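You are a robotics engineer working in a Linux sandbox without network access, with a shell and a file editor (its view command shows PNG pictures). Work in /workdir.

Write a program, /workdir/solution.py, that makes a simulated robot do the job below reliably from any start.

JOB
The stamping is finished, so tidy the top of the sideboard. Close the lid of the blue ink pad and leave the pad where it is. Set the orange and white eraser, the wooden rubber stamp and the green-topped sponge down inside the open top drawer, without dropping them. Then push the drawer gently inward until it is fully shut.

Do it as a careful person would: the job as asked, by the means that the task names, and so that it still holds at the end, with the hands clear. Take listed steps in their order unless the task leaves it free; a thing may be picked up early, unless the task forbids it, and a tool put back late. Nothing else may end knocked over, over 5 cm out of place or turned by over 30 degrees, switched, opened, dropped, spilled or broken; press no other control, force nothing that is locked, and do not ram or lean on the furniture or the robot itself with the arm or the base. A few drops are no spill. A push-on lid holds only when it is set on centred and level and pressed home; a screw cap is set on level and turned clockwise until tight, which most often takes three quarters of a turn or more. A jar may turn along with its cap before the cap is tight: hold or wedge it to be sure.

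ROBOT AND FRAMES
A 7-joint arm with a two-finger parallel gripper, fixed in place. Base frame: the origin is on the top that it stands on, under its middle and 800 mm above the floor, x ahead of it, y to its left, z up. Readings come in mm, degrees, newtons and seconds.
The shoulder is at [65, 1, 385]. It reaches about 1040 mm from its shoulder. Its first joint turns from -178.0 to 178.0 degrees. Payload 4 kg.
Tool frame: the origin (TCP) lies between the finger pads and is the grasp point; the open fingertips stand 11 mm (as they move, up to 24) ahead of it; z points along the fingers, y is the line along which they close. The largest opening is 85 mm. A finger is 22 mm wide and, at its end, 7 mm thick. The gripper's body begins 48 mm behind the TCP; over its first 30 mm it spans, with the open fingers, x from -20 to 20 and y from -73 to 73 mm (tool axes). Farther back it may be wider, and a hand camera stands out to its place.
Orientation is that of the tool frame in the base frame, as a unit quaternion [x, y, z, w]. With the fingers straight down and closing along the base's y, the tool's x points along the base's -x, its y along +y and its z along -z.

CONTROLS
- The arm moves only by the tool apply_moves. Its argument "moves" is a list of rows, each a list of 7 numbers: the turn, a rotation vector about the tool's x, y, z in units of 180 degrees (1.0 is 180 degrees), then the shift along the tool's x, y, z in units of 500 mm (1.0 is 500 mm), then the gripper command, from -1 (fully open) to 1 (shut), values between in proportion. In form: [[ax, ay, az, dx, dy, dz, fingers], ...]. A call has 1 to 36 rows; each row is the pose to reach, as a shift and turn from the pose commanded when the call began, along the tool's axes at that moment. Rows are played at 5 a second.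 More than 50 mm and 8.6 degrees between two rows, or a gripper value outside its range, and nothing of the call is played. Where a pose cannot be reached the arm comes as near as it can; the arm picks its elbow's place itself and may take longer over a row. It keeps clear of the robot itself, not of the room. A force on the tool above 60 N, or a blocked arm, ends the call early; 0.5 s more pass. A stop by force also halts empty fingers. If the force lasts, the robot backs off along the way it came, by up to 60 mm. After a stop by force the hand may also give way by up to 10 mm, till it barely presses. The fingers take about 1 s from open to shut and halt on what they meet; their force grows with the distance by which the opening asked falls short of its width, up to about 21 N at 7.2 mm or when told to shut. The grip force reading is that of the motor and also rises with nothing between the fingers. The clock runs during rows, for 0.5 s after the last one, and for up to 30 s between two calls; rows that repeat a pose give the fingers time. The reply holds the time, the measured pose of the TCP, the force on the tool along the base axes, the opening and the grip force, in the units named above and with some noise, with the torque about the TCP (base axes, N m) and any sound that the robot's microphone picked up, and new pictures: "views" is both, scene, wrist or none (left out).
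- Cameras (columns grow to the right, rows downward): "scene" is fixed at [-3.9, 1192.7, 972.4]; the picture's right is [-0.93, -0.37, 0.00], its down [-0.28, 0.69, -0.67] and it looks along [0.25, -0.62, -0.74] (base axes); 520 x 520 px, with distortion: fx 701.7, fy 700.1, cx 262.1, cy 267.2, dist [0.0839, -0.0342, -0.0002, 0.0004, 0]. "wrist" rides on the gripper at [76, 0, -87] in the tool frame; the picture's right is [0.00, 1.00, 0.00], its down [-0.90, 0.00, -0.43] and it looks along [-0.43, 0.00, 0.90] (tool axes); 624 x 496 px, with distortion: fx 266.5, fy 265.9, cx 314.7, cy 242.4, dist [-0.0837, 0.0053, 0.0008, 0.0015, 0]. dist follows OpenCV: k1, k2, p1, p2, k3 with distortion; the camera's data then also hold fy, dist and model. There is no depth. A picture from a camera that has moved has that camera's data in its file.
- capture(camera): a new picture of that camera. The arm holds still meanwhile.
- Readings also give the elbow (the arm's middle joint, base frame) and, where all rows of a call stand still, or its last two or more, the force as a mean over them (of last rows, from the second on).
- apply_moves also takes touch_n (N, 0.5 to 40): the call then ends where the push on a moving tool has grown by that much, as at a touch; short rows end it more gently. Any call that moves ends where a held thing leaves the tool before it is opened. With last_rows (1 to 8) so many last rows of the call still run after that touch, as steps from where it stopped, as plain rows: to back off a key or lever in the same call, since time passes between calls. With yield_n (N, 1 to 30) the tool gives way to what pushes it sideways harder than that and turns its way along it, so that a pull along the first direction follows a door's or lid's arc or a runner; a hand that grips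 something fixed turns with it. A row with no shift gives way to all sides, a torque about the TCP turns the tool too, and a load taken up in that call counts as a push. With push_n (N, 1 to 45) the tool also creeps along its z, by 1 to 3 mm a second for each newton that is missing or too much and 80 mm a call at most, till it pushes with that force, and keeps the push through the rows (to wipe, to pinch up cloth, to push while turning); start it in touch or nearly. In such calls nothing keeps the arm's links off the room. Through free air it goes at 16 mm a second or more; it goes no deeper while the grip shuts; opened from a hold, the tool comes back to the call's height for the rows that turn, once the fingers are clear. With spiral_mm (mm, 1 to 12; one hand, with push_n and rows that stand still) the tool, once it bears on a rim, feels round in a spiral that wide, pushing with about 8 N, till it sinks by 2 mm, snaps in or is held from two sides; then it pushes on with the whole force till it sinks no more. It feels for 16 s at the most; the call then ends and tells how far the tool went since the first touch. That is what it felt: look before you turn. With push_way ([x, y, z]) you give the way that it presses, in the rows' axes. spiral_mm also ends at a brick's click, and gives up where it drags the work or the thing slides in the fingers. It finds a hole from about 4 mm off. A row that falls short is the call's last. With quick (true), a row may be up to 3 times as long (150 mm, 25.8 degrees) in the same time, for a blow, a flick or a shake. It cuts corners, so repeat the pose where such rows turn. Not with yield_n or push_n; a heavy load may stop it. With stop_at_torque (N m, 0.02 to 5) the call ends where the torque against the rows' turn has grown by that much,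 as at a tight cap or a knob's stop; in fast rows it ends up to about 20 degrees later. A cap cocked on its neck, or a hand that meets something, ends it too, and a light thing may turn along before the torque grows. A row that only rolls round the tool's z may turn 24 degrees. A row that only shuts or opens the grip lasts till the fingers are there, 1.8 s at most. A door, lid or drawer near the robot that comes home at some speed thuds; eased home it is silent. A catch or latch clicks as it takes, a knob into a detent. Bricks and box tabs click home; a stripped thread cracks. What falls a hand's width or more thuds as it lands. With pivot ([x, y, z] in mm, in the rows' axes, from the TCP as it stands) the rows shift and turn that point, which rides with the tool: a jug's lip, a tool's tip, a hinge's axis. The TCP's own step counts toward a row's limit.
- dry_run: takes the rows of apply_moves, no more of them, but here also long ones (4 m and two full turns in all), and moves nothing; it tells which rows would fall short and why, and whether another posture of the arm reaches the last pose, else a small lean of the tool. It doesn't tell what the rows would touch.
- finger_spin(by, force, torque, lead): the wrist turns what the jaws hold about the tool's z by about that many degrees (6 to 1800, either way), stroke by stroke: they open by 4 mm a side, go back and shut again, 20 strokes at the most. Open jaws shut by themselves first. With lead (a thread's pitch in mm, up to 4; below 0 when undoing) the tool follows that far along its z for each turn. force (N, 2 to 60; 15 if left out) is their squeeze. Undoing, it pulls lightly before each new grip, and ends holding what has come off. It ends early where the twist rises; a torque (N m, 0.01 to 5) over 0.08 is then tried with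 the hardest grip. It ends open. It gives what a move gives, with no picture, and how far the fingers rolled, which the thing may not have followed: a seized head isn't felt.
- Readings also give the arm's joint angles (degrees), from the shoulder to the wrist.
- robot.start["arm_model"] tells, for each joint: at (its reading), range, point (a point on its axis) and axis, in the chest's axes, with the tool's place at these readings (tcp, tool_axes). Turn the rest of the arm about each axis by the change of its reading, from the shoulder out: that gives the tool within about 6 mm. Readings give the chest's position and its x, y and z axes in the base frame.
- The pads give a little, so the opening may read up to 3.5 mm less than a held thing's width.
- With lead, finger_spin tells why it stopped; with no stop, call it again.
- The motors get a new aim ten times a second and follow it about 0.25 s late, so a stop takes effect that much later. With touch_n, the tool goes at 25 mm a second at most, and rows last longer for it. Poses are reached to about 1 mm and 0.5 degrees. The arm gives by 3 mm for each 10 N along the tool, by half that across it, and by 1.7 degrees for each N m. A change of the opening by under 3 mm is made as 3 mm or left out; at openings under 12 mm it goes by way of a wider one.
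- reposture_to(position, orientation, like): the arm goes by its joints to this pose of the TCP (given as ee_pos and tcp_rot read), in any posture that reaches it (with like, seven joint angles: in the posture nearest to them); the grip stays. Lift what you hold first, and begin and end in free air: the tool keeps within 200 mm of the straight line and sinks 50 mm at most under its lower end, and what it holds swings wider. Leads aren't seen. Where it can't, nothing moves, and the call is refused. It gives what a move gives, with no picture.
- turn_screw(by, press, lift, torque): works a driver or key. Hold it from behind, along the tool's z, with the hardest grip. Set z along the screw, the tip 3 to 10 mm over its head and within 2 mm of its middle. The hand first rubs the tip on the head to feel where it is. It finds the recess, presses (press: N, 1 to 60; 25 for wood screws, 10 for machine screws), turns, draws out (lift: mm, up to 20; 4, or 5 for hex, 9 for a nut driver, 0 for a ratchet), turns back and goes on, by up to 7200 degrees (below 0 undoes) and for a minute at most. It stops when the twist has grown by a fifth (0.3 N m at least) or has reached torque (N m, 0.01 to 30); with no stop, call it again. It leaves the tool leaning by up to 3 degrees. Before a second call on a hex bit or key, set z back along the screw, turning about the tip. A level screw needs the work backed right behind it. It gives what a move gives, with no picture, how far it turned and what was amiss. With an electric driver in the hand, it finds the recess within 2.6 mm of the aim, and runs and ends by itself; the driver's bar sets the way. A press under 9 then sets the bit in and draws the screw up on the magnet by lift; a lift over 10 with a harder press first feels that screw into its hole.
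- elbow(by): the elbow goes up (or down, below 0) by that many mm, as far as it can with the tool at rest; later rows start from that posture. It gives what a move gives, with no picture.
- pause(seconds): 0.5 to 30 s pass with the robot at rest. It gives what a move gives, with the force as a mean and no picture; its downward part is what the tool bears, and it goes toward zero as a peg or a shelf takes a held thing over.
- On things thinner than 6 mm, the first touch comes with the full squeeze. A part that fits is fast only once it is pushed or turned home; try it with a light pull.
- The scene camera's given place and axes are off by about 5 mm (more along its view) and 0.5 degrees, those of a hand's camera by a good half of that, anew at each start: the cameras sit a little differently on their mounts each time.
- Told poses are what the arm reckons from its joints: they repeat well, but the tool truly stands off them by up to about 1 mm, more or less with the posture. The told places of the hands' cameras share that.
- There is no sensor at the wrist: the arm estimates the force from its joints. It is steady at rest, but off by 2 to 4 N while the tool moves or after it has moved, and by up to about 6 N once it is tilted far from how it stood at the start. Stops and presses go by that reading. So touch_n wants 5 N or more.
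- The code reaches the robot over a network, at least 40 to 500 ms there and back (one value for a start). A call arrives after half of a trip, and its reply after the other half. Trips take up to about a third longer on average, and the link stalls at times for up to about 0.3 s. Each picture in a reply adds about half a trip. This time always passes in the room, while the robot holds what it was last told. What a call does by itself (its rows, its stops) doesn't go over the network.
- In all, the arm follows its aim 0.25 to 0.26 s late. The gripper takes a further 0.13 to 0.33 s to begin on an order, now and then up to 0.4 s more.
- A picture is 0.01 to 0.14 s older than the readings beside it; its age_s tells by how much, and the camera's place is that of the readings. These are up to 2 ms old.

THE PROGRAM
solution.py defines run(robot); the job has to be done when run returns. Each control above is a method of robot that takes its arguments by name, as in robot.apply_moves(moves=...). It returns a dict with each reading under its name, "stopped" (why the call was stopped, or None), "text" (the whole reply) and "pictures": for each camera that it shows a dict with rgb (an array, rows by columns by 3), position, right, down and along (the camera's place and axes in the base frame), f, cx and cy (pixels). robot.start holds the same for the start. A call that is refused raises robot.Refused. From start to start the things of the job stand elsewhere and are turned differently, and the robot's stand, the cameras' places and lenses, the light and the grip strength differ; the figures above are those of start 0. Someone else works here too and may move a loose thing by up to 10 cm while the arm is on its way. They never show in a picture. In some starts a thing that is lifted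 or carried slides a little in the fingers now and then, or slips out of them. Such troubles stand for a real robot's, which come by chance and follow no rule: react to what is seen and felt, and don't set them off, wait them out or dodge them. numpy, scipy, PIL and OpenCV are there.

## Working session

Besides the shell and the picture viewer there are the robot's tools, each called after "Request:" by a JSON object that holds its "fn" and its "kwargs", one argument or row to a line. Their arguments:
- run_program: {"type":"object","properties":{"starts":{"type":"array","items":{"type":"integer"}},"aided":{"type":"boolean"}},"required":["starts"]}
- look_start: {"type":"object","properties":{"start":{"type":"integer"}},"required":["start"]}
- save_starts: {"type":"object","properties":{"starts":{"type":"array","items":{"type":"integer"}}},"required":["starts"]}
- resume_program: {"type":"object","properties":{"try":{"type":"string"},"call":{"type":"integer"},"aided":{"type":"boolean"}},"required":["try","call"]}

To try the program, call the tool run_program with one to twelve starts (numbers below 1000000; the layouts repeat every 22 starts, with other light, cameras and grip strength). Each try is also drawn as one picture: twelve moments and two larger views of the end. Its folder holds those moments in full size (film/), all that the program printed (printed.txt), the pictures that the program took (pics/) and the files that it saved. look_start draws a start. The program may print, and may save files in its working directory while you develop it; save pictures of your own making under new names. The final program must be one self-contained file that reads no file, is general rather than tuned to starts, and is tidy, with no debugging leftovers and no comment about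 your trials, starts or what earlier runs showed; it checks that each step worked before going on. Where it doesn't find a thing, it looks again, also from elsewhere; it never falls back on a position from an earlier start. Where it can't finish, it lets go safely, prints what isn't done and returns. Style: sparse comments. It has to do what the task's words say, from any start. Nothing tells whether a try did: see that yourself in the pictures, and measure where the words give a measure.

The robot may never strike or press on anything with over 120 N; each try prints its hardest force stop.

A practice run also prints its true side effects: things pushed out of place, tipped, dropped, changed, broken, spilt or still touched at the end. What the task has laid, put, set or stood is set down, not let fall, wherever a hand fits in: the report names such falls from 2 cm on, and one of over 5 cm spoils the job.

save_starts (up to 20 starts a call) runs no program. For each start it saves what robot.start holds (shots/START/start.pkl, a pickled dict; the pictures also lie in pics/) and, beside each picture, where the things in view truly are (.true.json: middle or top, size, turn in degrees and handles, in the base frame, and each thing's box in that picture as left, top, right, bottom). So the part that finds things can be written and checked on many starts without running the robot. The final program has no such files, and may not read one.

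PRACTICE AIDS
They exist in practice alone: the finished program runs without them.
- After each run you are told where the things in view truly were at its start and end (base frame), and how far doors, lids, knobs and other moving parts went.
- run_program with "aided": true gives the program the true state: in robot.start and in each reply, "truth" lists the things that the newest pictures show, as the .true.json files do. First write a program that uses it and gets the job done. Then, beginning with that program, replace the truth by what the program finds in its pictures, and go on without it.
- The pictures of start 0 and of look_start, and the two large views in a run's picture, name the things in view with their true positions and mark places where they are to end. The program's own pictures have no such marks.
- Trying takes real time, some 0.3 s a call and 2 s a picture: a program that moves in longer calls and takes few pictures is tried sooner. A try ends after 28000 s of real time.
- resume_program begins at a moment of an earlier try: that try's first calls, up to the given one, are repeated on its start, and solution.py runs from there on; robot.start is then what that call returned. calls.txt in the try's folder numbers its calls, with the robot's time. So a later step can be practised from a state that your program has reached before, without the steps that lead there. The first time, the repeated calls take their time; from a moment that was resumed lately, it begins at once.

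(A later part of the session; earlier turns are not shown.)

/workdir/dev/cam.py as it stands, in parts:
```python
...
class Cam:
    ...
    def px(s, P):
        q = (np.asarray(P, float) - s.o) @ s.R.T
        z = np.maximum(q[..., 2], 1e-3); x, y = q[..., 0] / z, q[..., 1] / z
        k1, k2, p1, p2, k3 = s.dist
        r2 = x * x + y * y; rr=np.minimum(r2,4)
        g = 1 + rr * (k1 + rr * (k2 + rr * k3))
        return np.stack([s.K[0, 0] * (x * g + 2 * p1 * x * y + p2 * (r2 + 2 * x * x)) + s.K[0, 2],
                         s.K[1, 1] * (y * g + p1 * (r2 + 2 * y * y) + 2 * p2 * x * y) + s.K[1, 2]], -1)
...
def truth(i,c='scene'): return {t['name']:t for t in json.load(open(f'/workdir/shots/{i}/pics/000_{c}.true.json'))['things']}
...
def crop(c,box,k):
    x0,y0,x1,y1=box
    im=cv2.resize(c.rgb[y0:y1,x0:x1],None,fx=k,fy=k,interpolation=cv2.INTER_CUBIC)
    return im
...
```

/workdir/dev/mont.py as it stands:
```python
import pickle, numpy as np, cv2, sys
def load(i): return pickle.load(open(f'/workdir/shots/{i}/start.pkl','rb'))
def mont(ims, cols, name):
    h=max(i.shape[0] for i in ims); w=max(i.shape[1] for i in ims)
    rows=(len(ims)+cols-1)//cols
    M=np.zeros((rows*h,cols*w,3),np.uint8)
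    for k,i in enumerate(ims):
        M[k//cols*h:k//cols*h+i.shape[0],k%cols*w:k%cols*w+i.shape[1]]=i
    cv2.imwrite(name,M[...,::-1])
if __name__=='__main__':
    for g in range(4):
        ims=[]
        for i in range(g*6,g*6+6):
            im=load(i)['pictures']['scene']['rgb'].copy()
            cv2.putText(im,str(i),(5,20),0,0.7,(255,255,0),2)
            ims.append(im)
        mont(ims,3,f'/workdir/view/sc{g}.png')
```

Request:
{"fn": "run_program", "kwargs": {
  "starts": [45,46,47,49,52,53,57,58,59,61,62,63],
  "aided": true
}}

```text
start 45: the program crashed; ended at 20 s after 11 calls; force stops 0; side effects: none; picture: runs/005_start45/film.png
truly, at the start (base frame, mm): ink pad lid middle [586.0, 305.0, 40.0], turned to 110.2 degrees (shut 0.0, open 180.0); eraser middle [403.0, 246.0, 6.0], turned -12.0 degrees; top sideboard drawer inside top [285.0, 493.0, -224.0], turned -135.0 degrees; rubber stamp middle [682.0, 424.0, 39.0], turned 64.0 degrees; sponge middle [260.0, 376.0, 16.0]; top sideboard drawer middle [244.0, 534.0, -170.0], slid to 220.0 (shut 0.0, open 308.0); mug middle [456.0, 110.0, 48.0], turned -165.0 degrees; tumbler middle [562.0, 201.0, 46.0], turned -135.0 degrees; ink pad middle [548.0, 343.0, 6.0], turned 135.0 degrees
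truly, at the end (base frame, mm): ink pad lid middle [586.0, 305.0, 40.0], turned to 110.2 degrees (shut 0.0, open 180.0); eraser middle [403.0, 246.0, 6.0], turned -12.0 degrees; top sideboard drawer inside top [285.0, 493.0, -224.0], turned -135.0 degrees; rubber stamp middle [682.0, 424.0, 39.0], turned 64.0 degrees; sponge middle [260.0, 376.0, 16.0]; top sideboard drawer middle [244.0, 534.0, -170.0], slid to 220.0 (shut 0.0, open 308.0); ink pad middle [548.0, 343.0, 6.0], turned 135.0 degrees; letter scale middle [615.0, 601.0, 9.0], turned -135.0 degrees; tumbler middle [562.0, 201.0, 46.0], turned -135.0 degrees; letter scale tare button middle [516.0, 623.0, 19.0], slid to -0.0 (shut 0.0, open 2.0); mug middle [456.0, 110.0, 48.0], turned -165.0 degrees
truly, parts that move: ink pad lid turns from 0 (shut) to 180 (open) degrees: 110.2 at the start, 110.2 to 110.2 on the way, 110.2 at the end; top sideboard drawer slides from 0 (shut) to 308 (open) mm: 220 at the start, 220 to 220 on the way, 220 at the end; letter scale tare button slides from 0 (shut) to 2 (open) mm: -0 at the start, -0 to -0 on the way, -0 at the end
s1 elbow v -40 [89.2, 31.5, 13.2, 102.2, 2.5, 34.1, -35.4] None [-0.  0.  1.]
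s2 elbow v -182 [49.3, 23.0, 8.1, 100.3, -5.6, 42.1, 6.2] None [ 0. -0.  0.]
s3 elbow v -188 [49.6, 11.7, 7.8, 114.9, -1.9, 53.8, 4.4] None [-0. -0.  0.]
pad elbow v -301 [26.7, 54.1, -10.0, 68.4, 9.6, 58.1, 97.4] None [ 1. -0.  0.]
rubber stamp elbow v -274 [34.1, 84.1, 7.6, 2.3, -7.4, 93.4, 12.2] None [-13. -13.   3.]
Traceback (most recent call last):
  File "solution.py", line 63, in run
    a.go(np.r_[c-R[:,2]*(190 if tilt else 135),az,-tilt,0]); el(name); a.shot(name[-4:])
    ~~~~^^^^^^^^^^^^^^^^^^^^^^^^^^^^^^^^^^^^^^^^^^^^^^^^^^^
  File "solution.py", line 30, in go
    r=s.take(s.r.apply_moves(moves=[s.row(q) for q in path[i:i+36]],**kw)); s.q=path[i:i+36][-1]
             ~~~~~~~~~~~~~~~^^^^^^^^^^^^^^^^^^^^^^^^^^^^^^^^^^^^^^^^^^^^^
Refused: row 1 steps farther than a row can; nothing moved

start 46: the program ran to its end; ended at 22 s after 15 calls; force stops 0; side effects: none; picture: runs/005_start46/film.png
truly, at the start (base frame, mm): ink pad lid middle [518.0, -94.0, 40.0], turned to 110.2 degrees (shut 0.0, open 180.0); eraser middle [196.0, 22.0, 6.0], turned 122.0 degrees; top sideboard drawer inside top [500.0, 197.0, -224.0], turned 180.0 degrees; rubber stamp middle [604.0, 148.0, 39.0], turned 35.0 degrees; sponge middle [386.0, 30.0, 16.0]; top sideboard drawer middle [500.0, 255.0, -170.0], slid to 220.0 (shut 0.0, open 308.0); ink pad middle [518.0, -40.0, 6.0], turned 90.0 degrees; tumbler middle [428.0, -150.0, 46.0], turned 180.0 degrees; mug middle [287.0, -140.0, 48.0], turned 150.0 degrees; letter scale tare button middle [755.0, 126.0, 19.0], slid to -0.0 (shut 0.0, open 2.0); letter scale middle [810.0, 40.0, 9.0], turned 180.0 degrees
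truly, at the end (base frame, mm): ink pad lid middle [518.0, -94.0, 40.0], turned to 110.2 degrees (shut 0.0, open 180.0); eraser middle [196.0, 22.0, 6.0], turned 122.0 degrees; top sideboard drawer inside top [500.0, 197.0, -224.0], turned 180.0 degrees; rubber stamp middle [604.0, 148.0, 39.0], turned 35.0 degrees; sponge middle [386.0, 30.0, 16.0]; top sideboard drawer middle [500.0, 255.0, -170.0], slid to 220.0 (shut 0.0, open 308.0); mug middle [287.0, -140.0, 48.0], turned 150.0 degrees; tumbler middle [428.0, -150.0, 46.0], turned 180.0 degrees; ink pad middle [518.0, -40.0, 6.0], turned 90.0 degrees
truly, parts that move: ink pad lid turns from 0 (shut) to 180 (open) degrees: 110.2 at the start, 110.2 to 110.2 on the way, 110.2 at the end; top sideboard drawer slides from 0 (shut) to 308 (open) mm: 220 at the start, 220 to 220 on the way, 220 at the end; letter scale tare button slides from 0 (shut) to 2 (open) mm: -0 at the start, -0 to -0 on the way, -0 at the end
s1 elbow v -60 [47.8, 26.8, 8.4, 110.9, 11.6, 31.7, -50.1] None [ 0. -0. -0.]
s2 elbow v -199 [1.6, 15.2, 2.9, 112.3, -1.8, 37.4, 2.5] None [1. 0. 0.]
s3 elbow v -202 [1.7, 3.1, 2.5, 125.3, 0.0, 51.4, 0.9] None [0. 0. 0.]
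pad elbow v -290 [-18.7, 40.6, -13.7, 100.9, 13.2, 40.6, 87.8] None [-0.  0. -2.]
rubber stamp elbow v -86 [20.8, 50.7, 9.9, 80.8, -9.6, 49.2, 7.2] None [-1.  0.  0.]
sponge elbow v -163 [10.1, 32.1, 7.2, 128.8, -12.5, 19.8, 13.0] None [-0.  0. -0.]
eraser elbow v -131 [18.4, 32.1, 12.5, 124.9, -6.9, 48.6, 8.5] None [ 1. -0.  0.]

start 47: the program ran to its end; ended at 25 s after 15 calls; force stops 0; side effects: none; picture: runs/005_start47/film.png
truly, at the start (base frame, mm): ink pad lid middle [504.0, -144.0, 40.0], turned to 110.2 degrees (shut 0.0, open 180.0); eraser middle [252.0, -29.0, 6.0], turned -106.0 degrees; top sideboard drawer inside top [550.0, 147.0, -224.0], turned 180.0 degrees; rubber stamp middle [648.0, -150.0, 39.0], turned 65.0 degrees; sponge middle [660.0, -2.0, 16.0]; top sideboard drawer middle [550.0, 205.0, -170.0], slid to 220.0 (shut 0.0, open 308.0); ink pad middle [504.0, -90.0, 6.0], turned 90.0 degrees; tumbler middle [414.0, -200.0, 46.0], turned 180.0 degrees; letter scale middle [860.0, -10.0, 9.0], turned 180.0 degrees; letter scale tare button middle [805.0, 76.0, 19.0], slid to -0.0 (shut 0.0, open 2.0); mug middle [274.0, -190.0, 48.0], turned 150.0 degrees
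truly, at the end (base frame, mm): ink pad lid middle [504.0, -144.0, 40.0], turned to 110.2 degrees (shut 0.0, open 180.0); eraser middle [252.0, -29.0, 6.0], turned -106.0 degrees; top sideboard drawer inside top [550.0, 147.0, -224.0], turned 180.0 degrees; rubber stamp middle [648.0, -150.0, 39.0], turned 65.0 degrees; sponge middle [660.0, -2.0, 16.0]; top sideboard drawer middle [550.0, 205.0, -170.0], slid to 220.0 (shut 0.0, open 308.0); mug middle [274.0, -190.0, 48.0], turned 150.0 degrees; tumbler middle [414.0, -200.0, 46.0], turned 180.0 degrees; ink pad middle [504.0, -90.0, 6.0], turned 90.0 degrees
truly, parts that move: ink pad lid turns from 0 (shut) to 180 (open) degrees: 110.2 at the start, 110.2 to 110.2 on the way, 110.2 at the end; top sideboard drawer slides from 0 (shut) to 308 (open) mm: 220 at the start, 220 to 220 on the way, 220 at the end; letter scale tare button slides from 0 (shut) to 2 (open) mm: -0 at the start, -0 to -0 on the way, -0 at the end
s1 elbow v -45 [32.8, 27.7, 1.6, 108.7, 13.5, 31.6, -42.3] None [-0.  0.  0.]
s2 elbow v -185 [-12.1, 21.8, -6.2, 102.7, 1.0, 40.8, 5.9] None [ 0. -1. -1.]
s3 elbow v -171 [-14.7, 10.2, -5.6, 117.2, 1.0, 52.5, 8.6] None [-1. -0. -1.]
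pad elbow v -295 [-31.0, 41.8, -23.2, 101.1, 23.2, 42.2, 85.3] None [0. 0. 0.]
rubber stamp elbow v -224 [-12.0, 55.3, 4.7, 69.4, -4.3, 55.1, 2.9] None [0. 0. 1.]
sponge elbow v -150 [0.4, 54.6, 1.7, 71.0, -1.9, 54.3, 1.5] None [-1. -0.  0.]
eraser elbow v -180 [-6.3, 36.0, 3.5, 113.7, -1.8, 55.6, 2.5] None [ 0. -1.  2.]

start 49: the program ran to its end; ended at 25 s after 15 calls; force stops 0; side effects: none; picture: runs/005_start49/film.png
truly, at the start (base frame, mm): ink pad lid middle [489.0, 402.0, 40.0], turned to 110.2 degrees (shut 0.0, open 180.0); eraser middle [190.0, 353.0, 6.0], turned 34.0 degrees; top sideboard drawer inside top [249.0, 529.0, -224.0], turned -135.0 degrees; rubber stamp middle [320.0, 374.0, 39.0], turned 16.0 degrees; sponge middle [313.0, 513.0, 16.0]; top sideboard drawer middle [209.0, 569.0, -170.0], slid to 220.0 (shut 0.0, open 308.0); tumbler middle [465.0, 298.0, 46.0], turned -135.0 degrees; ink pad middle [451.0, 440.0, 6.0], turned 135.0 degrees; mug middle [360.0, 207.0, 48.0], turned -165.0 degrees; letter scale tare button middle [480.0, 658.0, 19.0], slid to -0.0 (shut 0.0, open 2.0); letter scale middle [580.0, 636.0, 9.0], turned -135.0 degrees
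truly, at the end (base frame, mm): ink pad lid middle [489.0, 402.0, 40.0], turned to 110.2 degrees (shut 0.0, open 180.0); eraser middle [190.0, 353.0, 6.0], turned 34.0 degrees; top sideboard drawer inside top [249.0, 529.0, -224.0], turned -135.0 degrees; rubber stamp middle [320.0, 374.0, 39.0], turned 16.0 degrees; sponge middle [313.0, 513.0, 16.0]; top sideboard drawer middle [209.0, 569.0, -170.0], slid to 220.0 (shut 0.0, open 308.0); mug middle [360.0, 207.0, 48.0], turned -165.0 degrees; tumbler middle [465.0, 298.0, 46.0], turned -135.0 degrees; ink pad middle [451.0, 440.0, 6.0], turned 135.0 degrees; marker pen cap middle [127.0, 502.0, -216.0], turned -50.0 degrees; ruler middle [325.0, 452.0, -223.0], turned -135.0 degrees; marker pen middle [167.0, 535.0, -216.0], turned -50.0 degrees; letter scale tare button middle [480.0, 658.0, 19.0], slid to -0.0 (shut 0.0, open 2.0); index card middle [311.0, 594.0, -223.0], turned 135.0 degrees
truly, parts that move: ink pad lid turns from 0 (shut) to 180 (open) degrees: 110.2 at the start, 110.2 to 110.2 on the way, 110.2 at the end; top sideboard drawer slides from 0 (shut) to 308 (open) mm: 220 at the start, 220 to 220 on the way, 220 at the end; letter scale tare button slides from 0 (shut) to 2 (open) mm: -0 at the start, -0 to -0 on the way, -0 at the end
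s1 elbow v -7 [108.3, 38.4, 36.7, 95.9, -20.0, 40.7, -21.6] None [-0.  1.  0.]
s2 elbow v -155 [74.4, 25.7, 34.7, 100.7, -21.2, 44.5, 14.2] None [ 1.  0. -1.]
s3 elbow v -186 [82.4, 13.1, 36.7, 115.5, -9.2, 54.2, 4.1] None [-1.  0.  0.]
pad elbow v -218 [49.7, 51.7, 10.0, 73.3, -9.6, 55.9, 97.0] None [ 0.  0. -1.]
rubber stamp elbow v -107 [73.5, 43.1, 28.2, 105.3, -31.1, 39.2, 28.0] None [-0. -0.  0.]
sponge elbow v -55 [78.9, 54.1, 28.4, 78.6, -27.8, 54.4, 19.6] None [-1.  1. -1.]
eraser elbow v -78 [86.4, 36.3, 24.1, 120.4, -30.8, 29.2, 30.9] None [ 1. -1.  1.]

start 52: the program ran to its end; ended at 21 s after 15 calls; force stops 0; side effects: none; picture: runs/005_start52/film.png
truly, at the start (base frame, mm): ink pad lid middle [573.0, 318.0, 40.0], turned to 110.2 degrees (shut 0.0, open 180.0); eraser middle [151.0, 189.0, 6.0], turned -168.0 degrees; top sideboard drawer inside top [285.0, 493.0, -224.0], turned -135.0 degrees; rubber stamp middle [511.0, 480.0, 39.0], turned 16.0 degrees; sponge middle [338.0, 240.0, 16.0]; top sideboard drawer middle [244.0, 534.0, -170.0], slid to 220.0 (shut 0.0, open 308.0); mug middle [443.0, 123.0, 48.0], turned -165.0 degrees; tumbler middle [549.0, 215.0, 46.0], turned -135.0 degrees; ink pad middle [535.0, 356.0, 6.0], turned 135.0 degrees
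truly, at the end (base frame, mm): ink pad lid middle [573.0, 318.0, 40.0], turned to 110.2 degrees (shut 0.0, open 180.0); eraser middle [151.0, 189.0, 6.0], turned -168.0 degrees; top sideboard drawer inside top [285.0, 493.0, -224.0], turned -135.0 degrees; rubber stamp middle [511.0, 480.0, 39.0], turned 16.0 degrees; sponge middle [338.0, 240.0, 16.0]; top sideboard drawer middle [244.0, 534.0, -170.0], slid to 220.0 (shut 0.0, open 308.0); mug middle [443.0, 123.0, 48.0], turned -165.0 degrees; tumbler middle [549.0, 215.0, 46.0], turned -135.0 degrees; ink pad middle [535.0, 356.0, 6.0], turned 135.0 degrees; marker pen cap middle [163.0, 467.0, -216.0], turned -50.0 degrees
truly, parts that move: ink pad lid turns from 0 (shut) to 180 (open) degrees: 110.2 at the start, 110.2 to 110.2 on the way, 110.2 at the end; top sideboard drawer slides from 0 (shut) to 308 (open) mm: 220 at the start, 220 to 220 on the way, 220 at the end; letter scale tare button slides from 0 (shut) to 2 (open) mm: -0 at the start, -0 to -0 on the way, -0 at the end
s1 elbow v -36 [89.9, 31.7, 14.3, 101.8, 1.5, 34.7, -34.6] None [-0.  0.  0.]
s2 elbow v -185 [48.3, 23.1, 6.9, 100.6, -5.1, 41.5, 6.2] None [ 0. -1. -1.]
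s3 elbow v -190 [48.5, 11.4, 6.6, 115.2, -1.9, 53.3, 4.2] None [-0.  0.  1.]
pad elbow v -294 [28.0, 54.0, -11.1, 69.2, 10.8, 58.2, 94.3] None [ 0. -1. -1.]
rubber stamp elbow v -162 [50.1, 62.4, 9.0, 53.1, -9.1, 64.9, 5.0] None [-1.  0.  1.]
sponge elbow v -188 [46.6, 34.5, 8.1, 122.0, -11.4, 23.9, 11.0] None [-2. -0. -1.]
eraser elbow v -93 [68.3, 37.3, 5.9, 110.8, -3.4, 57.3, 4.1] None [-0.  0. -0.]

start 53: the program ran to its end; ended at 22 s after 15 calls; force stops 0; side effects: none; picture: runs/005_start53/film.png
truly, at the start (base frame, mm): ink pad lid middle [454.0, 250.0, 40.0], turned to 110.2 degrees (shut 0.0, open 180.0); eraser middle [146.0, 247.0, 6.0], turned -96.0 degrees; top sideboard drawer inside top [285.0, 493.0, -224.0], turned -135.0 degrees; rubber stamp middle [388.0, 436.0, 39.0], turned -114.0 degrees; sponge middle [284.0, 195.0, 16.0]; top sideboard drawer middle [244.0, 534.0, -170.0], slid to 220.0 (shut 0.0, open 308.0); ink pad middle [416.0, 288.0, 6.0], turned 135.0 degrees; tumbler middle [430.0, 147.0, 46.0], turned -135.0 degrees; letter scale tare button middle [516.0, 623.0, 19.0], slid to -0.0 (shut 0.0, open 2.0); mug middle [324.0, 55.0, 48.0], turned -165.0 degrees; letter scale middle [615.0, 601.0, 9.0], turned -135.0 degrees
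truly, at the end (base frame, mm): ink pad lid middle [454.0, 250.0, 40.0], turned to 110.2 degrees (shut 0.0, open 180.0); eraser middle [146.0, 247.0, 6.0], turned -96.0 degrees; top sideboard drawer inside top [285.0, 493.0, -224.0], turned -135.0 degrees; rubber stamp middle [388.0, 436.0, 39.0], turned -114.0 degrees; sponge middle [284.0, 195.0, 16.0]; top sideboard drawer middle [244.0, 534.0, -170.0], slid to 220.0 (shut 0.0, open 308.0); ink pad middle [416.0, 288.0, 6.0], turned 135.0 degrees; mug middle [324.0, 55.0, 48.0], turned -165.0 degrees; tumbler middle [430.0, 147.0, 46.0], turned -135.0 degrees; marker pen cap middle [163.0, 467.0, -216.0], turned -50.0 degrees; marker pen middle [202.0, 500.0, -216.0], turned -50.0 degrees; ruler middle [361.0, 417.0, -223.0], turned -135.0 degrees
truly, parts that move: ink pad lid turns from 0 (shut) to 180 (open) degrees: 110.2 at the start, 110.2 to 110.2 on the way, 110.2 at the end; top sideboard drawer slides from 0 (shut) to 308 (open) mm: 220 at the start, 220 to 220 on the way, 220 at the end; letter scale tare button slides from 0 (shut) to 2 (open) mm: -0 at the start, -0 to -0 on the way, -0 at the end
s1 elbow v 5 [101.5, 33.9, 32.0, 102.2, -16.3, 36.1, -18.9] None [0. 0. 1.]
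s2 elbow v -139 [63.6, 24.5, 28.4, 100.9, -18.9, 43.7, 18.4] None [ 1. -0. -1.]
s3 elbow v -159 [68.3, 12.1, 30.3, 116.0, -7.8, 53.5, 11.1] None [-1.  0. -1.]
pad elbow v -230 [37.4, 39.0, 4.4, 102.1, -3.9, 39.0, 104.2] None [ 0. -1.  0.]
rubber stamp elbow v -65 [68.3, 51.2, 27.4, 84.9, -27.9, 51.0, 21.2] None [-1.  1.  0.]
sponge elbow v -150 [56.7, 31.3, 21.3, 134.6, -35.1, 19.2, 36.6] None [ 1. -1.  1.]
eraser elbow v 6 [88.1, 43.7, 27.0, 100.9, -16.7, 65.6, 17.2] None [ 0.  1. -0.]

start 57: the program ran to its end; ended at 20 s after 15 calls; force stops 0; side effects: none; picture: runs/005_start57/film.png
truly, at the start (base frame, mm): ink pad lid middle [222.0, -426.0, 40.0], turned to 110.2 degrees (shut 0.0, open 180.0); eraser middle [313.0, -156.0, 6.0], turned -58.0 degrees; top sideboard drawer inside top [458.0, -249.0, -224.0], turned 135.0 degrees; rubber stamp middle [362.0, -356.0, 39.0], turned 159.0 degrees; sponge middle [261.0, -248.0, 16.0]; top sideboard drawer middle [499.0, -208.0, -170.0], slid to 220.0 (shut 0.0, open 308.0); letter scale tare button middle [588.0, -480.0, 19.0], slid to -0.0 (shut 0.0, open 2.0)
truly, at the end (base frame, mm): ink pad lid middle [222.0, -426.0, 40.0], turned to 110.2 degrees (shut 0.0, open 180.0); eraser middle [313.0, -156.0, 6.0], turned -58.0 degrees; top sideboard drawer inside top [458.0, -249.0, -224.0], turned 135.0 degrees; rubber stamp middle [362.0, -356.0, 39.0], turned 159.0 degrees; sponge middle [261.0, -248.0, 16.0]; top sideboard drawer middle [499.0, -208.0, -170.0], slid to 220.0 (shut 0.0, open 308.0); ink pad middle [260.0, -387.0, 6.0], turned 45.0 degrees; tumbler middle [119.0, -402.0, 46.0], turned 135.0 degrees; mug middle [27.0, -295.0, 48.0], turned 105.0 degrees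; marker pen cap middle [432.0, -127.0, -216.0], turned -140.0 degrees; marker pen middle [465.0, -166.0, -216.0], turned -140.0 degrees; letter scale tare button middle [588.0, -480.0, 19.0], slid to -0.0 (shut 0.0, open 2.0); index card middle [523.0, -311.0, -223.0], turned 45.0 degrees
truly, parts that move: ink pad lid turns from 0 (shut) to 180 (open) degrees: 110.2 at the start, 110.2 to 110.2 on the way, 110.2 at the end; top sideboard drawer slides from 0 (shut) to 308 (open) mm: 220 at the start, 220 to 220 on the way, 220 at the end; letter scale tare button slides from 0 (shut) to 2 (open) mm: -0 at the start, -0 to -0 on the way, -0 at the end
s1 elbow v -13 [-9.0, 22.9, 9.6, 117.9, 7.0, 26.4, -33.3] None [1. 0. 0.]
s2 elbow v -138 [-56.9, 18.5, 3.4, 107.6, -7.8, 39.7, 20.2] None [-2. -0. -1.]
s3 elbow v -122 [-57.2, 7.1, 6.9, 120.8, -1.0, 52.1, 19.5] None [-0.  1. -0.]
pad elbow v -246 [-76.1, 39.0, -13.2, 104.2, 13.5, 38.4, 100.3] None [ 0. -1. -0.]
rubber stamp elbow v -90 [-40.7, 42.2, 13.8, 102.2, -15.3, 37.4, 13.4] None [ 1. -0.  0.]
sponge elbow v -105 [-43.5, 31.5, 10.4, 130.6, -17.2, 18.9, 18.0] None [-0.  0.  1.]
eraser elbow v -39 [-25.6, 30.8, 8.1, 133.9, -13.9, 16.4, 14.1] None [ 0. -0. -1.]

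start 58: the program ran to its end; ended at 25 s after 15 calls; force stops 0; side effects: none; picture: runs/005_start58/film.png
truly, at the start (base frame, mm): ink pad lid middle [407.0, 274.0, 40.0], turned to 110.2 degrees (shut 0.0, open 180.0); eraser middle [13.0, 245.0, 6.0], turned 37.0 degrees; top sideboard drawer inside top [214.0, 493.0, -224.0], turned -135.0 degrees; rubber stamp middle [282.0, 388.0, 39.0], turned -147.0 degrees; sponge middle [233.0, 228.0, 16.0]; top sideboard drawer middle [173.0, 534.0, -170.0], slid to 220.0 (shut 0.0, open 308.0); marker pen cap middle [92.0, 467.0, -216.0], turned -50.0 degrees; marker pen middle [131.0, 500.0, -216.0], turned -50.0 degrees; ink pad middle [368.0, 312.0, 6.0], turned 135.0 degrees; letter scale tare button middle [445.0, 623.0, 19.0], slid to -0.0 (shut 0.0, open 2.0)
truly, at the end (base frame, mm): ink pad lid middle [407.0, 274.0, 40.0], turned to 110.2 degrees (shut 0.0, open 180.0); eraser middle [13.0, 245.0, 6.0], turned 37.0 degrees; top sideboard drawer inside top [214.0, 493.0, -224.0], turned -135.0 degrees; rubber stamp middle [282.0, 388.0, 39.0], turned -147.0 degrees; sponge middle [233.0, 228.0, 16.0]; top sideboard drawer middle [173.0, 534.0, -170.0], slid to 220.0 (shut 0.0, open 308.0); mug middle [277.0, 79.0, 48.0], turned -165.0 degrees; ink pad middle [368.0, 312.0, 6.0], turned 135.0 degrees; marker pen cap middle [92.0, 467.0, -216.0], turned -50.0 degrees; tumbler middle [383.0, 170.0, 46.0], turned -135.0 degrees
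truly, parts that move: ink pad lid turns from 0 (shut) to 180 (open) degrees: 110.2 at the start, 110.2 to 110.2 on the way, 110.2 at the end; top sideboard drawer slides from 0 (shut) to 308 (open) mm: 220 at the start, 220 to 220 on the way, 220 at the end; letter scale tare button slides from 0 (shut) to 2 (open) mm: -0 at the start, -0 to -0 on the way, -0 at the end
s1 elbow v -71 [97.2, 30.9, 11.4, 103.1, 7.7, 35.6, -48.7] None [-1.  1.  0.]
s2 elbow v -226 [53.4, 17.7, 3.6, 108.6, 0.3, 39.3, -5.3] None [ 1. -0.  0.]
s3 elbow v -239 [54.1, 5.4, 1.5, 123.0, -0.1, 51.0, -7.7] None [-1. -0. -1.]
pad elbow v -308 [30.9, 38.4, -13.9, 105.9, 14.0, 37.7, 81.6] None [ 0. -0. -1.]
rubber stamp elbow v -146 [66.2, 40.2, 8.7, 106.5, -9.7, 33.8, 9.2] None [-1. -0.  0.]
sponge elbow v -167 [60.6, 43.8, 12.8, 95.7, -8.2, 66.6, 8.4] None [ 0. -0.  0.]
eraser elbow v -18 [99.6, 40.7, -2.0, 102.8, 1.5, 61.6, -1.8] None [-1. -0. -1.]

start 59: the program ran to its end; ended at 26 s after 15 calls; force stops 0; side effects: none; picture: runs/005_start59/film.png
truly, at the start (base frame, mm): ink pad lid middle [304.0, -587.0, 40.0], turned to 110.2 degrees (shut 0.0, open 180.0); eraser middle [217.0, -184.0, 6.0], turned 54.0 degrees; top sideboard drawer inside top [493.0, -284.0, -224.0], turned 135.0 degrees; rubber stamp middle [546.0, -438.0, 39.0], turned -158.0 degrees; sponge middle [417.0, -382.0, 16.0]; top sideboard drawer middle [534.0, -244.0, -170.0], slid to 220.0 (shut 0.0, open 308.0); ink pad middle [342.0, -549.0, 6.0], turned 45.0 degrees; mug middle [109.0, -457.0, 48.0], turned 105.0 degrees; tumbler middle [201.0, -563.0, 46.0], turned 135.0 degrees; letter scale tare button middle [623.0, -515.0, 19.0], slid to -0.0 (shut 0.0, open 2.0); marker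 pen cap middle [467.0, -162.0, -216.0], turned -140.0 degrees
truly, at the end (base frame, mm): ink pad lid middle [304.0, -587.0, 40.0], turned to 110.2 degrees (shut 0.0, open 180.0); eraser middle [217.0, -184.0, 6.0], turned 54.0 degrees; top sideboard drawer inside top [493.0, -284.0, -224.0], turned 135.0 degrees; rubber stamp middle [546.0, -438.0, 39.0], turned -158.0 degrees; sponge middle [417.0, -382.0, 16.0]; top sideboard drawer middle [534.0, -244.0, -170.0], slid to 220.0 (shut 0.0, open 308.0); mug middle [109.0, -457.0, 48.0], turned 105.0 degrees; ink pad middle [342.0, -549.0, 6.0], turned 45.0 degrees; tumbler middle [201.0, -563.0, 46.0], turned 135.0 degrees; ruler middle [417.0, -360.0, -223.0], turned 135.0 degrees
truly, parts that move: ink pad lid turns from 0 (shut) to 180 (open) degrees: 110.2 at the start, 110.2 to 110.2 on the way, 110.2 at the end; top sideboard drawer slides from 0 (shut) to 308 (open) mm: 220 at the start, 220 to 220 on the way, 220 at the end; letter scale tare button slides from 0 (shut) to 2 (open) mm: -0 at the start, -0 to -0 on the way, -0 at the end
s1 elbow v -70 [-33.2, 28.8, -19.0, 109.2, 30.2, 33.3, -51.7] None [-0.  0.  0.]
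s2 elbow v -219 [-78.8, 27.9, -30.7, 97.5, 16.9, 44.0, -2.7] None [ 0. -1. -1.]
s3 elbow v -189 [-88.1, 16.3, -33.6, 111.7, 10.7, 55.2, 4.4] None [ 0. -0.  1.]
pad elbow v -342 [-82.9, 64.0, -43.3, 60.1, 41.1, 69.6, 88.5] None [ 0. -1.  0.]
rubber stamp elbow v -152 [-51.2, 64.6, -24.7, 53.4, 24.5, 66.4, -12.2] None [-1.  1. -1.]
sponge elbow v -200 [-61.1, 49.5, -23.8, 89.6, 25.2, 45.8, -19.8] None [-0.  0. -0.]
eraser elbow v -219 [-67.1, 43.4, -26.4, 103.4, 16.8, 63.4, -17.5] None [-0. -1.  1.]

start 61: the program ran to its end; ended at 24 s after 15 calls; force stops 0; side effects: none; picture: runs/005_start61/film.png
truly, at the start (base frame, mm): ink pad lid middle [630.0, -180.0, 40.0], turned to 110.2 degrees (shut 0.0, open 180.0); eraser middle [285.0, -153.0, 6.0], turned 65.0 degrees; top sideboard drawer inside top [550.0, 147.0, -224.0], turned 180.0 degrees; rubber stamp middle [653.0, 57.0, 39.0], turned -12.0 degrees; sponge middle [474.0, 51.0, 16.0]; top sideboard drawer middle [550.0, 205.0, -170.0], slid to 220.0 (shut 0.0, open 308.0); ink pad middle [630.0, -126.0, 6.0], turned 90.0 degrees; letter scale tare button middle [805.0, 76.0, 19.0], slid to -0.0 (shut 0.0, open 2.0); letter scale middle [860.0, -10.0, 9.0], turned 180.0 degrees; tumbler middle [540.0, -236.0, 46.0], turned 180.0 degrees; mug middle [400.0, -226.0, 48.0], turned 150.0 degrees; ruler middle [550.0, 40.0, -223.0], turned 180.0 degrees; index card middle [640.0, 150.0, -223.0], turned 90.0 degrees
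truly, at the end (base frame, mm): ink pad lid middle [630.0, -180.0, 40.0], turned to 110.2 degrees (shut 0.0, open 180.0); eraser middle [285.0, -153.0, 6.0], turned 65.0 degrees; top sideboard drawer inside top [550.0, 147.0, -224.0], turned 180.0 degrees; rubber stamp middle [653.0, 57.0, 39.0], turned -12.0 degrees; sponge middle [474.0, 51.0, 16.0]; top sideboard drawer middle [550.0, 205.0, -170.0], slid to 220.0 (shut 0.0, open 308.0); mug middle [400.0, -226.0, 48.0], turned 150.0 degrees; tumbler middle [540.0, -236.0, 46.0], turned 180.0 degrees; ink pad middle [630.0, -126.0, 6.0], turned 90.0 degrees
truly, parts that move: ink pad lid turns from 0 (shut) to 180 (open) degrees: 110.2 at the start, 110.2 to 110.2 on the way, 110.2 at the end; top sideboard drawer slides from 0 (shut) to 308 (open) mm: 220 at the start, 220 to 220 on the way, 220 at the end; letter scale tare button slides from 0 (shut) to 2 (open) mm: -0 at the start, -0 to -0 on the way, -0 at the end
s1 elbow v -58 [28.7, 27.7, -4.1, 109.1, 19.0, 31.5, -47.3] None [-1.  0.  0.]
s2 elbow v -202 [-18.1, 22.5, -14.4, 102.2, 6.2, 41.3, 1.5] None [ 0. -0.  0.]
s3 elbow v -180 [-21.6, 10.6, -14.1, 116.7, 3.3, 52.9, 5.4] None [0. 1. 0.]
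pad elbow v -327 [-30.0, 56.3, -29.5, 70.5, 28.2, 60.5, 87.6] None [ 0. -0. -1.]
rubber stamp elbow v -139 [2.2, 54.7, -6.7, 71.6, 6.9, 54.2, -4.5] None [-1.  1.  1.]
sponge elbow v -142 [2.4, 38.4, -6.3, 112.0, 8.0, 29.7, -7.5] None [ 0. -1. -1.]
eraser elbow v -297 [-31.3, 41.5, 0.5, 100.0, -0.6, 62.4, 1.1] stopped in row 8: the arm was blocked (forearm on something outside); the commanded pose is now the measured one [ 7. 18. -1.]

start 62: the program ran to its end; ended at 23 s after 15 calls; force stops 0; side effects: none; picture: runs/005_start62/film.png
truly, at the start (base frame, mm): ink pad lid middle [505.0, -144.0, 40.0], turned to 110.2 degrees (shut 0.0, open 180.0); eraser middle [188.0, -26.0, 6.0], turned 56.0 degrees; top sideboard drawer inside top [550.0, 147.0, -224.0], turned 180.0 degrees; rubber stamp middle [506.0, -11.0, 39.0], turned -170.0 degrees; sponge middle [403.0, 65.0, 16.0]; top sideboard drawer middle [550.0, 205.0, -170.0], slid to 220.0 (shut 0.0, open 308.0); tumbler middle [415.0, -200.0, 46.0], turned 180.0 degrees; ink pad middle [505.0, -90.0, 6.0], turned 90.0 degrees; mug middle [274.0, -190.0, 48.0], turned 150.0 degrees
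truly, at the end (base frame, mm): ink pad lid middle [505.0, -144.0, 40.0], turned to 110.2 degrees (shut 0.0, open 180.0); eraser middle [188.0, -26.0, 6.0], turned 56.0 degrees; top sideboard drawer inside top [550.0, 147.0, -224.0], turned 180.0 degrees; rubber stamp middle [506.0, -11.0, 39.0], turned -170.0 degrees; sponge middle [403.0, 65.0, 16.0]; top sideboard drawer middle [550.0, 205.0, -170.0], slid to 220.0 (shut 0.0, open 308.0); mug middle [274.0, -190.0, 48.0], turned 150.0 degrees; tumbler middle [415.0, -200.0, 46.0], turned 180.0 degrees; ink pad middle [505.0, -90.0, 6.0], turned 90.0 degrees
truly, parts that move: ink pad lid turns from 0 (shut) to 180 (open) degrees: 110.2 at the start, 110.2 to 110.2 on the way, 110.2 at the end; top sideboard drawer slides from 0 (shut) to 308 (open) mm: 220 at the start, 220 to 220 on the way, 220 at the end; letter scale tare button slides from 0 (shut) to 2 (open) mm: -0 at the start, -0 to -0 on the way, -0 at the end
s1 elbow v -69 [24.7, 28.2, -9.5, 108.6, 23.4, 33.0, -51.4] None [-0. -0.  0.]
s2 elbow v -210 [-20.8, 23.0, -18.2, 102.2, 8.7, 41.2, -0.7] None [1. 0. 0.]
s3 elbow v -188 [-27.4, 11.0, -20.9, 116.6, 5.0, 53.0, 4.0] None [-1.  1.  1.]
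pad elbow v -330 [-37.5, 44.6, -33.7, 100.9, 33.2, 45.0, 77.0] None [ 0. -0. -1.]
rubber stamp elbow v -178 [-5.4, 40.6, -6.0, 105.9, 7.8, 34.0, -7.1] None [-0. -0. -0.]
sponge elbow v -132 [5.0, 33.7, -7.2, 124.6, 10.4, 22.1, -10.1] None [ 0. -1.  0.]
eraser elbow v -210 [-15.0, 31.9, -4.5, 125.7, 2.7, 47.4, -2.9] None [-0.  0. -0.]

start 63: the program ran to its end; ended at 22 s after 15 calls; force stops 0; side effects: none; picture: runs/005_start63/film.png
truly, at the start (base frame, mm): ink pad lid middle [505.0, -144.0, 40.0], turned to 110.2 degrees (shut 0.0, open 180.0); eraser middle [238.0, -74.0, 6.0], turned 168.0 degrees; top sideboard drawer inside top [550.0, 147.0, -224.0], turned 180.0 degrees; rubber stamp middle [537.0, -181.0, 39.0], turned 89.0 degrees; sponge middle [381.0, -57.0, 16.0]; top sideboard drawer middle [550.0, 205.0, -170.0], slid to 220.0 (shut 0.0, open 308.0); ink pad middle [505.0, -90.0, 6.0], turned 90.0 degrees; letter scale tare button middle [805.0, 76.0, 19.0], slid to -0.0 (shut 0.0, open 2.0)
truly, at the end (base frame, mm): ink pad lid middle [505.0, -144.0, 40.0], turned to 110.2 degrees (shut 0.0, open 180.0); eraser middle [238.0, -74.0, 6.0], turned 168.0 degrees; top sideboard drawer inside top [550.0, 147.0, -224.0], turned 180.0 degrees; rubber stamp middle [537.0, -181.0, 39.0], turned 89.0 degrees; sponge middle [381.0, -57.0, 16.0]; top sideboard drawer middle [550.0, 205.0, -170.0], slid to 220.0 (shut 0.0, open 308.0); mug middle [275.0, -190.0, 48.0], turned 150.0 degrees; tumbler middle [415.0, -200.0, 46.0], turned 180.0 degrees; ink pad middle [505.0, -90.0, 6.0], turned 90.0 degrees
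truly, parts that move: ink pad lid turns from 0 (shut) to 180 (open) degrees: 110.2 at the start, 110.2 to 110.2 on the way, 110.2 at the end; top sideboard drawer slides from 0 (shut) to 308 (open) mm: 220 at the start, 220 to 220 on the way, 220 at the end; letter scale tare button slides from 0 (shut) to 2 (open) mm: -0 at the start, -0 to -0 on the way, -0 at the end
s1 elbow v 32 [56.9, 30.7, 36.3, 109.8, -21.2, 32.6, -10.0] None [ 0. -0.  0.]
s2 elbow v -104 [16.8, 23.2, 33.3, 103.7, -22.8, 43.8, 27.7] None [-0.  0.  1.]
s3 elbow v -120 [23.7, 10.9, 39.1, 118.6, -8.9, 52.9, 20.2] None [-0.  1. -1.]
pad elbow v -199 [-10.0, 39.0, 9.3, 102.2, -9.2, 39.5, 114.1] None [ 0. -2.  0.]
rubber stamp elbow v -146 [1.3, 50.1, 37.3, 93.5, -37.7, 49.7, 30.6] None [0. 1. 0.]
sponge elbow v -103 [12.1, 34.4, 30.3, 130.1, -41.9, 24.9, 42.5] None [-1. -1. -1.]
eraser elbow v -120 [6.9, 42.4, 43.7, 114.9, -25.8, 61.5, 30.8] None [1. 0. 1.]
```

```bash
cd /workdir
cd dev; cat > data.py <<'E'
import pickle, glob, os, numpy as np
RUNS=sorted(glob.glob('/workdir/runs/005_start*'))
def L(d,n):
    f=f'{d}/{n}.pkl'
    return pickle.load(open(f,'rb')) if os.path.exists(f) else None
def alltruth(d):
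    T={}
    for f in sorted(glob.glob(d+'/*.pkl')):
        for t in pickle.load(open(f,'rb'))['truth']: T.setdefault(t['name'],t)
    return T
def frame(T):
    v = np.array(T['top sideboard drawer']['axis']); v/=np.linalg.norm(v); u = np.array([v[1], -v[0], 0])
    O = np.array(T['top sideboard drawer inside']['top']); O[2]=0
    return O,u,v
def syaw(t):
    if 'corners' in t:
        k=np.array(t['corners'])[:,:2]; e=max((k[1]-k[0],k[2]-k[1]),key=np.linalg.norm); return np.degrees(np.arctan2(e[1],e[0]))
    return t['yaw']
E
cat > t3.py <<'E'
from cam import *; from data import *
from mont import mont
ims=[]
for d in RUNS[1:11]:
    T=alltruth(d)
    for n,name,k in (('tamp','rubber stamp',1.6),('aser','eraser',2.2),('pad','ink pad',1)):
        r=L(d,n); c=Cam(r['pictures']['wrist']); m=c.px(T[name]['centre']).astype(int); h=int(90/k)
        ims.append(cv2.resize(crop(c,(m[0]-h,m[1]-h+(25 if n=='pad' else 0),m[0]+h,m[1]+h+(25 if n=='pad' else 0)),k),(180,180)))
mont(ims[0::3]+ims[1::3]+ims[2::3],10,'/workdir/view/a.png')
ims=[]
for d in RUNS[1:7]:
    im=L(d,'s2')['pictures']['wrist']['rgb']; f=cv2.GaussianBlur(im.astype(np.float32),(0,0),1)+4
    a=np.log(f[...,0]/f[...,1]); b=np.log(f[...,1]/f[...,2])
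    ims.append(im[:330])
mont(ims,3,'/workdir/view/b.png')
E
python3 t3.py
```

```text
(no output)
```

View /workdir/view/a.png

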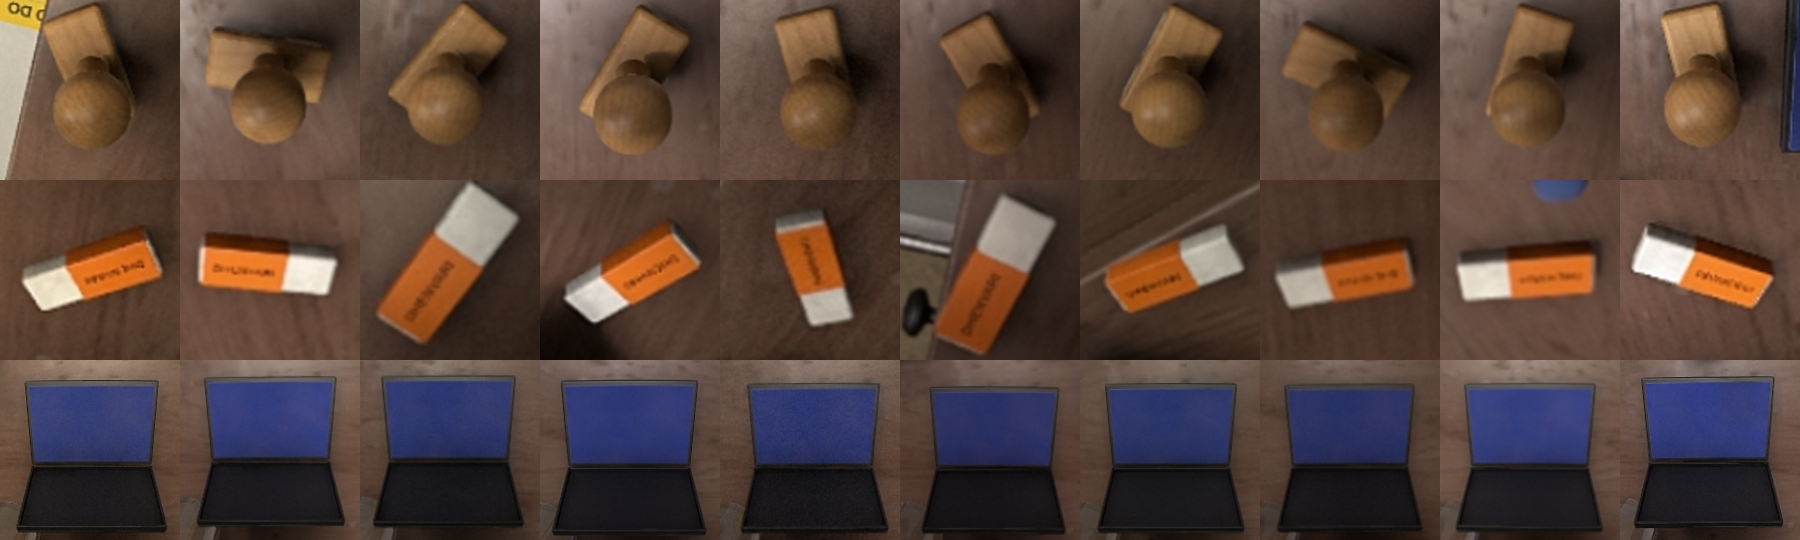

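View /workdir/view/b.png

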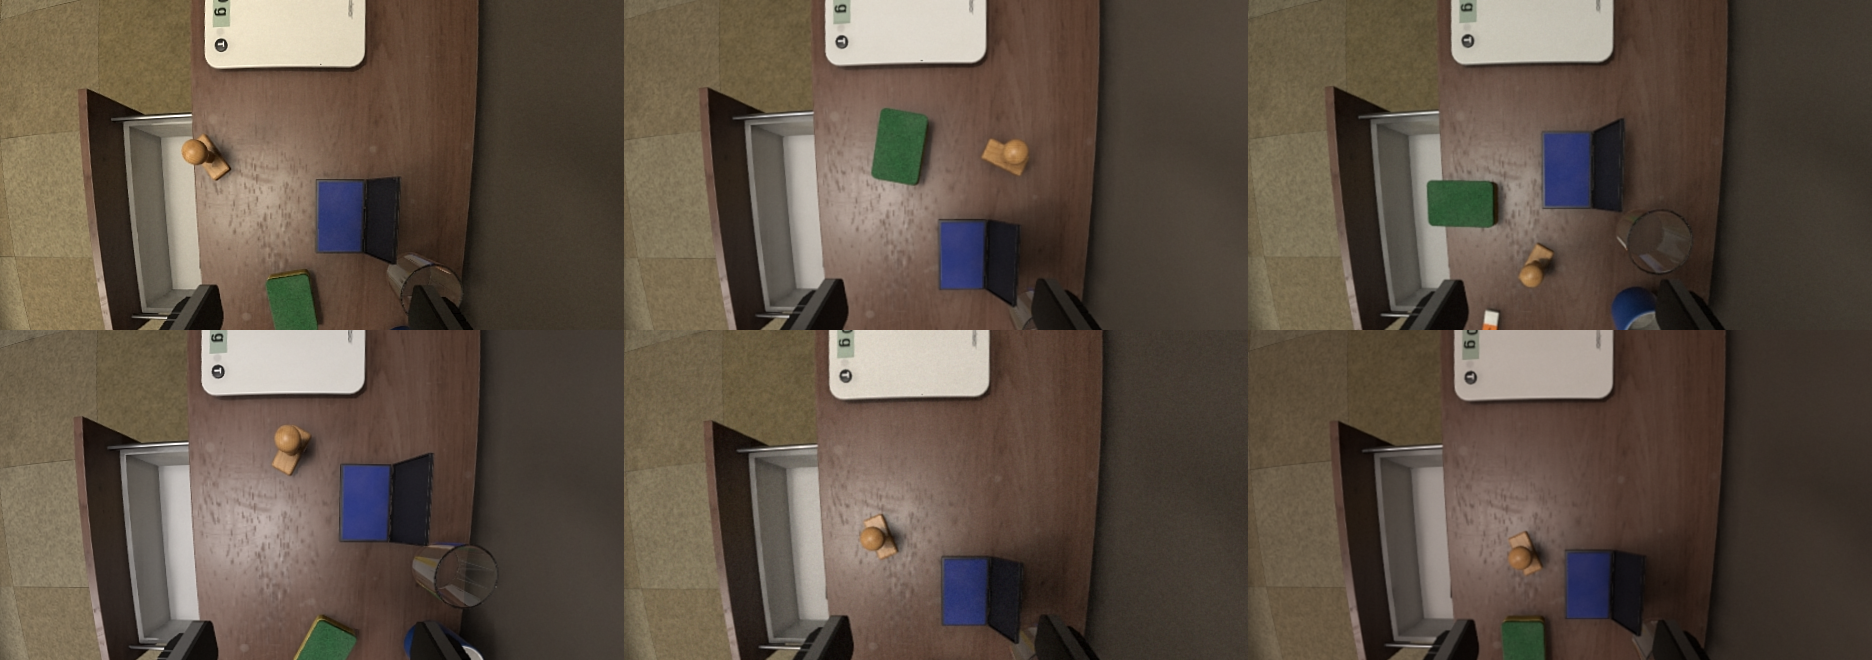

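```bash
cd /workdir/dev; cat > t4.py <<'E'
from cam import *; from data import *
from mont import mont
rng=np.random.default_rng(0)
def chroma(im):
    f=np.log(cv2.GaussianBlur(im.astype(np.float32),(0,0),0.8)+4)
    return np.dstack([f[...,0]-f[...,1],f[...,1]-f[...,2],f[...,1]])
def white(ch):
    ok=(np.hypot(ch[...,0]-0.02,ch[...,1]-0.05)<0.2)&(ch[...,2]>np.log(110))&(ch[...,2]<np.log(245))
    if ok.sum()<300: return None
    s=ch[ok]; s=s[s[:,2]>np.percentile(s[:,2],50)]
    return np.median(s,0)[:2]
COL=dict(wood=(150,80,60),stamp=(255,200,120),orange=(255,100,0),green=(0,200,0),felt=(90,90,255),mug=(0,200,255),floor=(150,150,80),inner=(255,255,255),note=(255,255,0),wall=(120,120,120),panel=(255,0,255))
def samples(T):
    O,u,v=frame(T); P=lambda a,b,z: O+np.outer(a,u)+np.outer(b,v)+[0,0,z]; U=lambda a,b,n=12: rng.uniform(a,b,n)
    S=dict(wood=P(U(-300,200,30),U(-420,-30,30),0),floor=P(U(-300,300),U(500,700),-800),inner=P(U(-150,40),U(-10,40),-224),note=P(U(60,120,4),U(20,60,4),-223),panel=P(U(-200,200),U(175,185),-32),wall=P(U(-200,200),U(-440,-439),150))
    def box(c,yaw,a,b,z):
        y=np.radians(yaw); return np.array([c[0],c[1],z])+np.outer(a,[np.cos(y),np.sin(y),0])+np.outer(b,[-np.sin(y),np.cos(y),0])
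    t=T['rubber stamp']; S['stamp']=np.r_[box(t['centre'],0,U(-8,8,6),U(-8,8,6),61),box(t['centre'],t['yaw'],U(-24,24,6),U(-9,9,6),20)]
    t=T['eraser']; S['orange']=box(t['centre'],t['yaw'],U(-4,4,6),U(-5,5,6),12)
    t=T['sponge']; S['green']=box(t['centre'],0,U(-15,15,6),U(-15,15,6),32)
    if 'ink pad' in T: t=T['ink pad']; S['felt']=box(t['centre'],0,U(-15,15,6),U(-15,15,6),10)
    if 'mug' in T: t=T['mug']; S['mug']=box(t['centre'],0,U(-15,15,6),U(-15,15,6),25)
    return S
ims=[]
for mode in (0,1):
    W=np.zeros((700,800,3),np.uint8); X=lambda a,b:(int(300+a*330),int(400-b*220))
    for g in np.arange(-1.2,2,0.2):
        cv2.line(W,X(g,-2),X(g,2),(40,40,40)); cv2.line(W,X(-2,g),X(2,g),(40,40,40)); cv2.putText(W,f'{g:.1f}',(X(g,0)[0],695),0,.35,(200,200,200)); cv2.putText(W,f'{g:.1f}',(0,X(0,g)[1]),0,.35,(200,200,200))
    for d in RUNS:
        T=alltruth(d); ws=[]
        for n in ('s1','s2','s3','tamp','aser','pad','onge') if mode==0 else ('start','sc'):
            r=L(d,n)
            if r is None: continue
            c=Cam(r['pictures']['wrist' if mode==0 else 'scene']); ch=chroma(c.rgb); w=white(ch); ws.append(w)
            w=ws[0]
            for k,P in samples(T).items():
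                for x,y in c.px(P).astype(int):
                    if 0<=x<ch.shape[1] and 0<=y<(270 if mode==0 else 520): cv2.circle(W,X(*(ch[y,x,:2]-w)),1,COL[k],-1)
        print(mode,d[-2:],*[None if w is None else w.round(2) for w in ws])
    ims.append(W)
mont(ims,2,'/workdir/view/a.png')
E
python3 t4.py
```

```text
0 45 [0.05 0.1 ] [0.06 0.11] [0.07 0.12] [0.06 0.11] [0.06 0.11]
0 46 [0.05 0.11] [0.05 0.12] [0.11 0.13] [0.05 0.12] [0.06 0.13] [0.05 0.12] [0.12 0.14]
0 47 [0.03 0.05] [0.03 0.06] [0.1  0.07] [0.03 0.06] [0.1 0.1] [0.1  0.07] [0.09 0.07]
0 49 [0.02 0.06] [0.02 0.07] [0.08 0.08] [0.09 0.08] [0.02 0.06] [0.02 0.07] [0.02 0.06]
0 52 [0.03 0.03] [0.03 0.04] [0.09 0.05] [0.03 0.03] [0.09 0.21] [0.03 0.03] [0.1  0.05]
0 53 [0.04 0.05] [0.04 0.07] [0.11 0.08] [0.04 0.06] [0.04 0.05] [0.1  0.07] [0.1  0.08]
0 57 [0.07 0.04] [0.07 0.06] [0.07 0.04] [0.07 0.05] [0.07 0.04] [0.09 0.07] [0.07 0.05]
0 58 [0.02 0.06] [0.02 0.08] [0.03 0.07] [0.02 0.06] [0.02 0.06] [0.02 0.08] [0.03 0.07]
0 59 [0.05 0.05] [0.05 0.07] [0.06 0.06] [0.05 0.07] [0.05 0.05] [0.05 0.07] [0.05 0.05]
0 61 [0.03 0.05] [0.03 0.06] [0.09 0.08] [0.03 0.06] [0.1  0.07] [0.03 0.06] [0.03 0.05]
0 62 [0.04 0.07] [0.07 0.04] [0.08 0.05] [0.1  0.05] [0.08 0.18] [0.09 0.05] [0.07 0.03]
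0 63 [0.07 0.07] [0.07 0.09] [0.07 0.08] [0.14 0.1 ] [0.13 0.09] [0.13 0.1 ] [0.15 0.1 ]
1 45 [0.05 0.1 ]
1 46 [0.05 0.09] [0.05 0.09]
1 47 [0.03 0.07] [0.03 0.07]
1 49 [0.04 0.07] [0.04 0.06]
1 52 [0.01 0.03] [0.01 0.03]
1 53 [-0.01  0.02] [-0.01  0.03]
1 57 [0.03 0.06] [0.03 0.06]
1 58 [0.02 0.06] [0.02 0.06]
1 59 [0.05 0.06] [0.05 0.05]
1 61 [0.02 0.03] [0.02 0.04]
1 62 [0.05 0.05] [0.04 0.05]
1 63 [0.01 0.04] [0.01 0.04]
```

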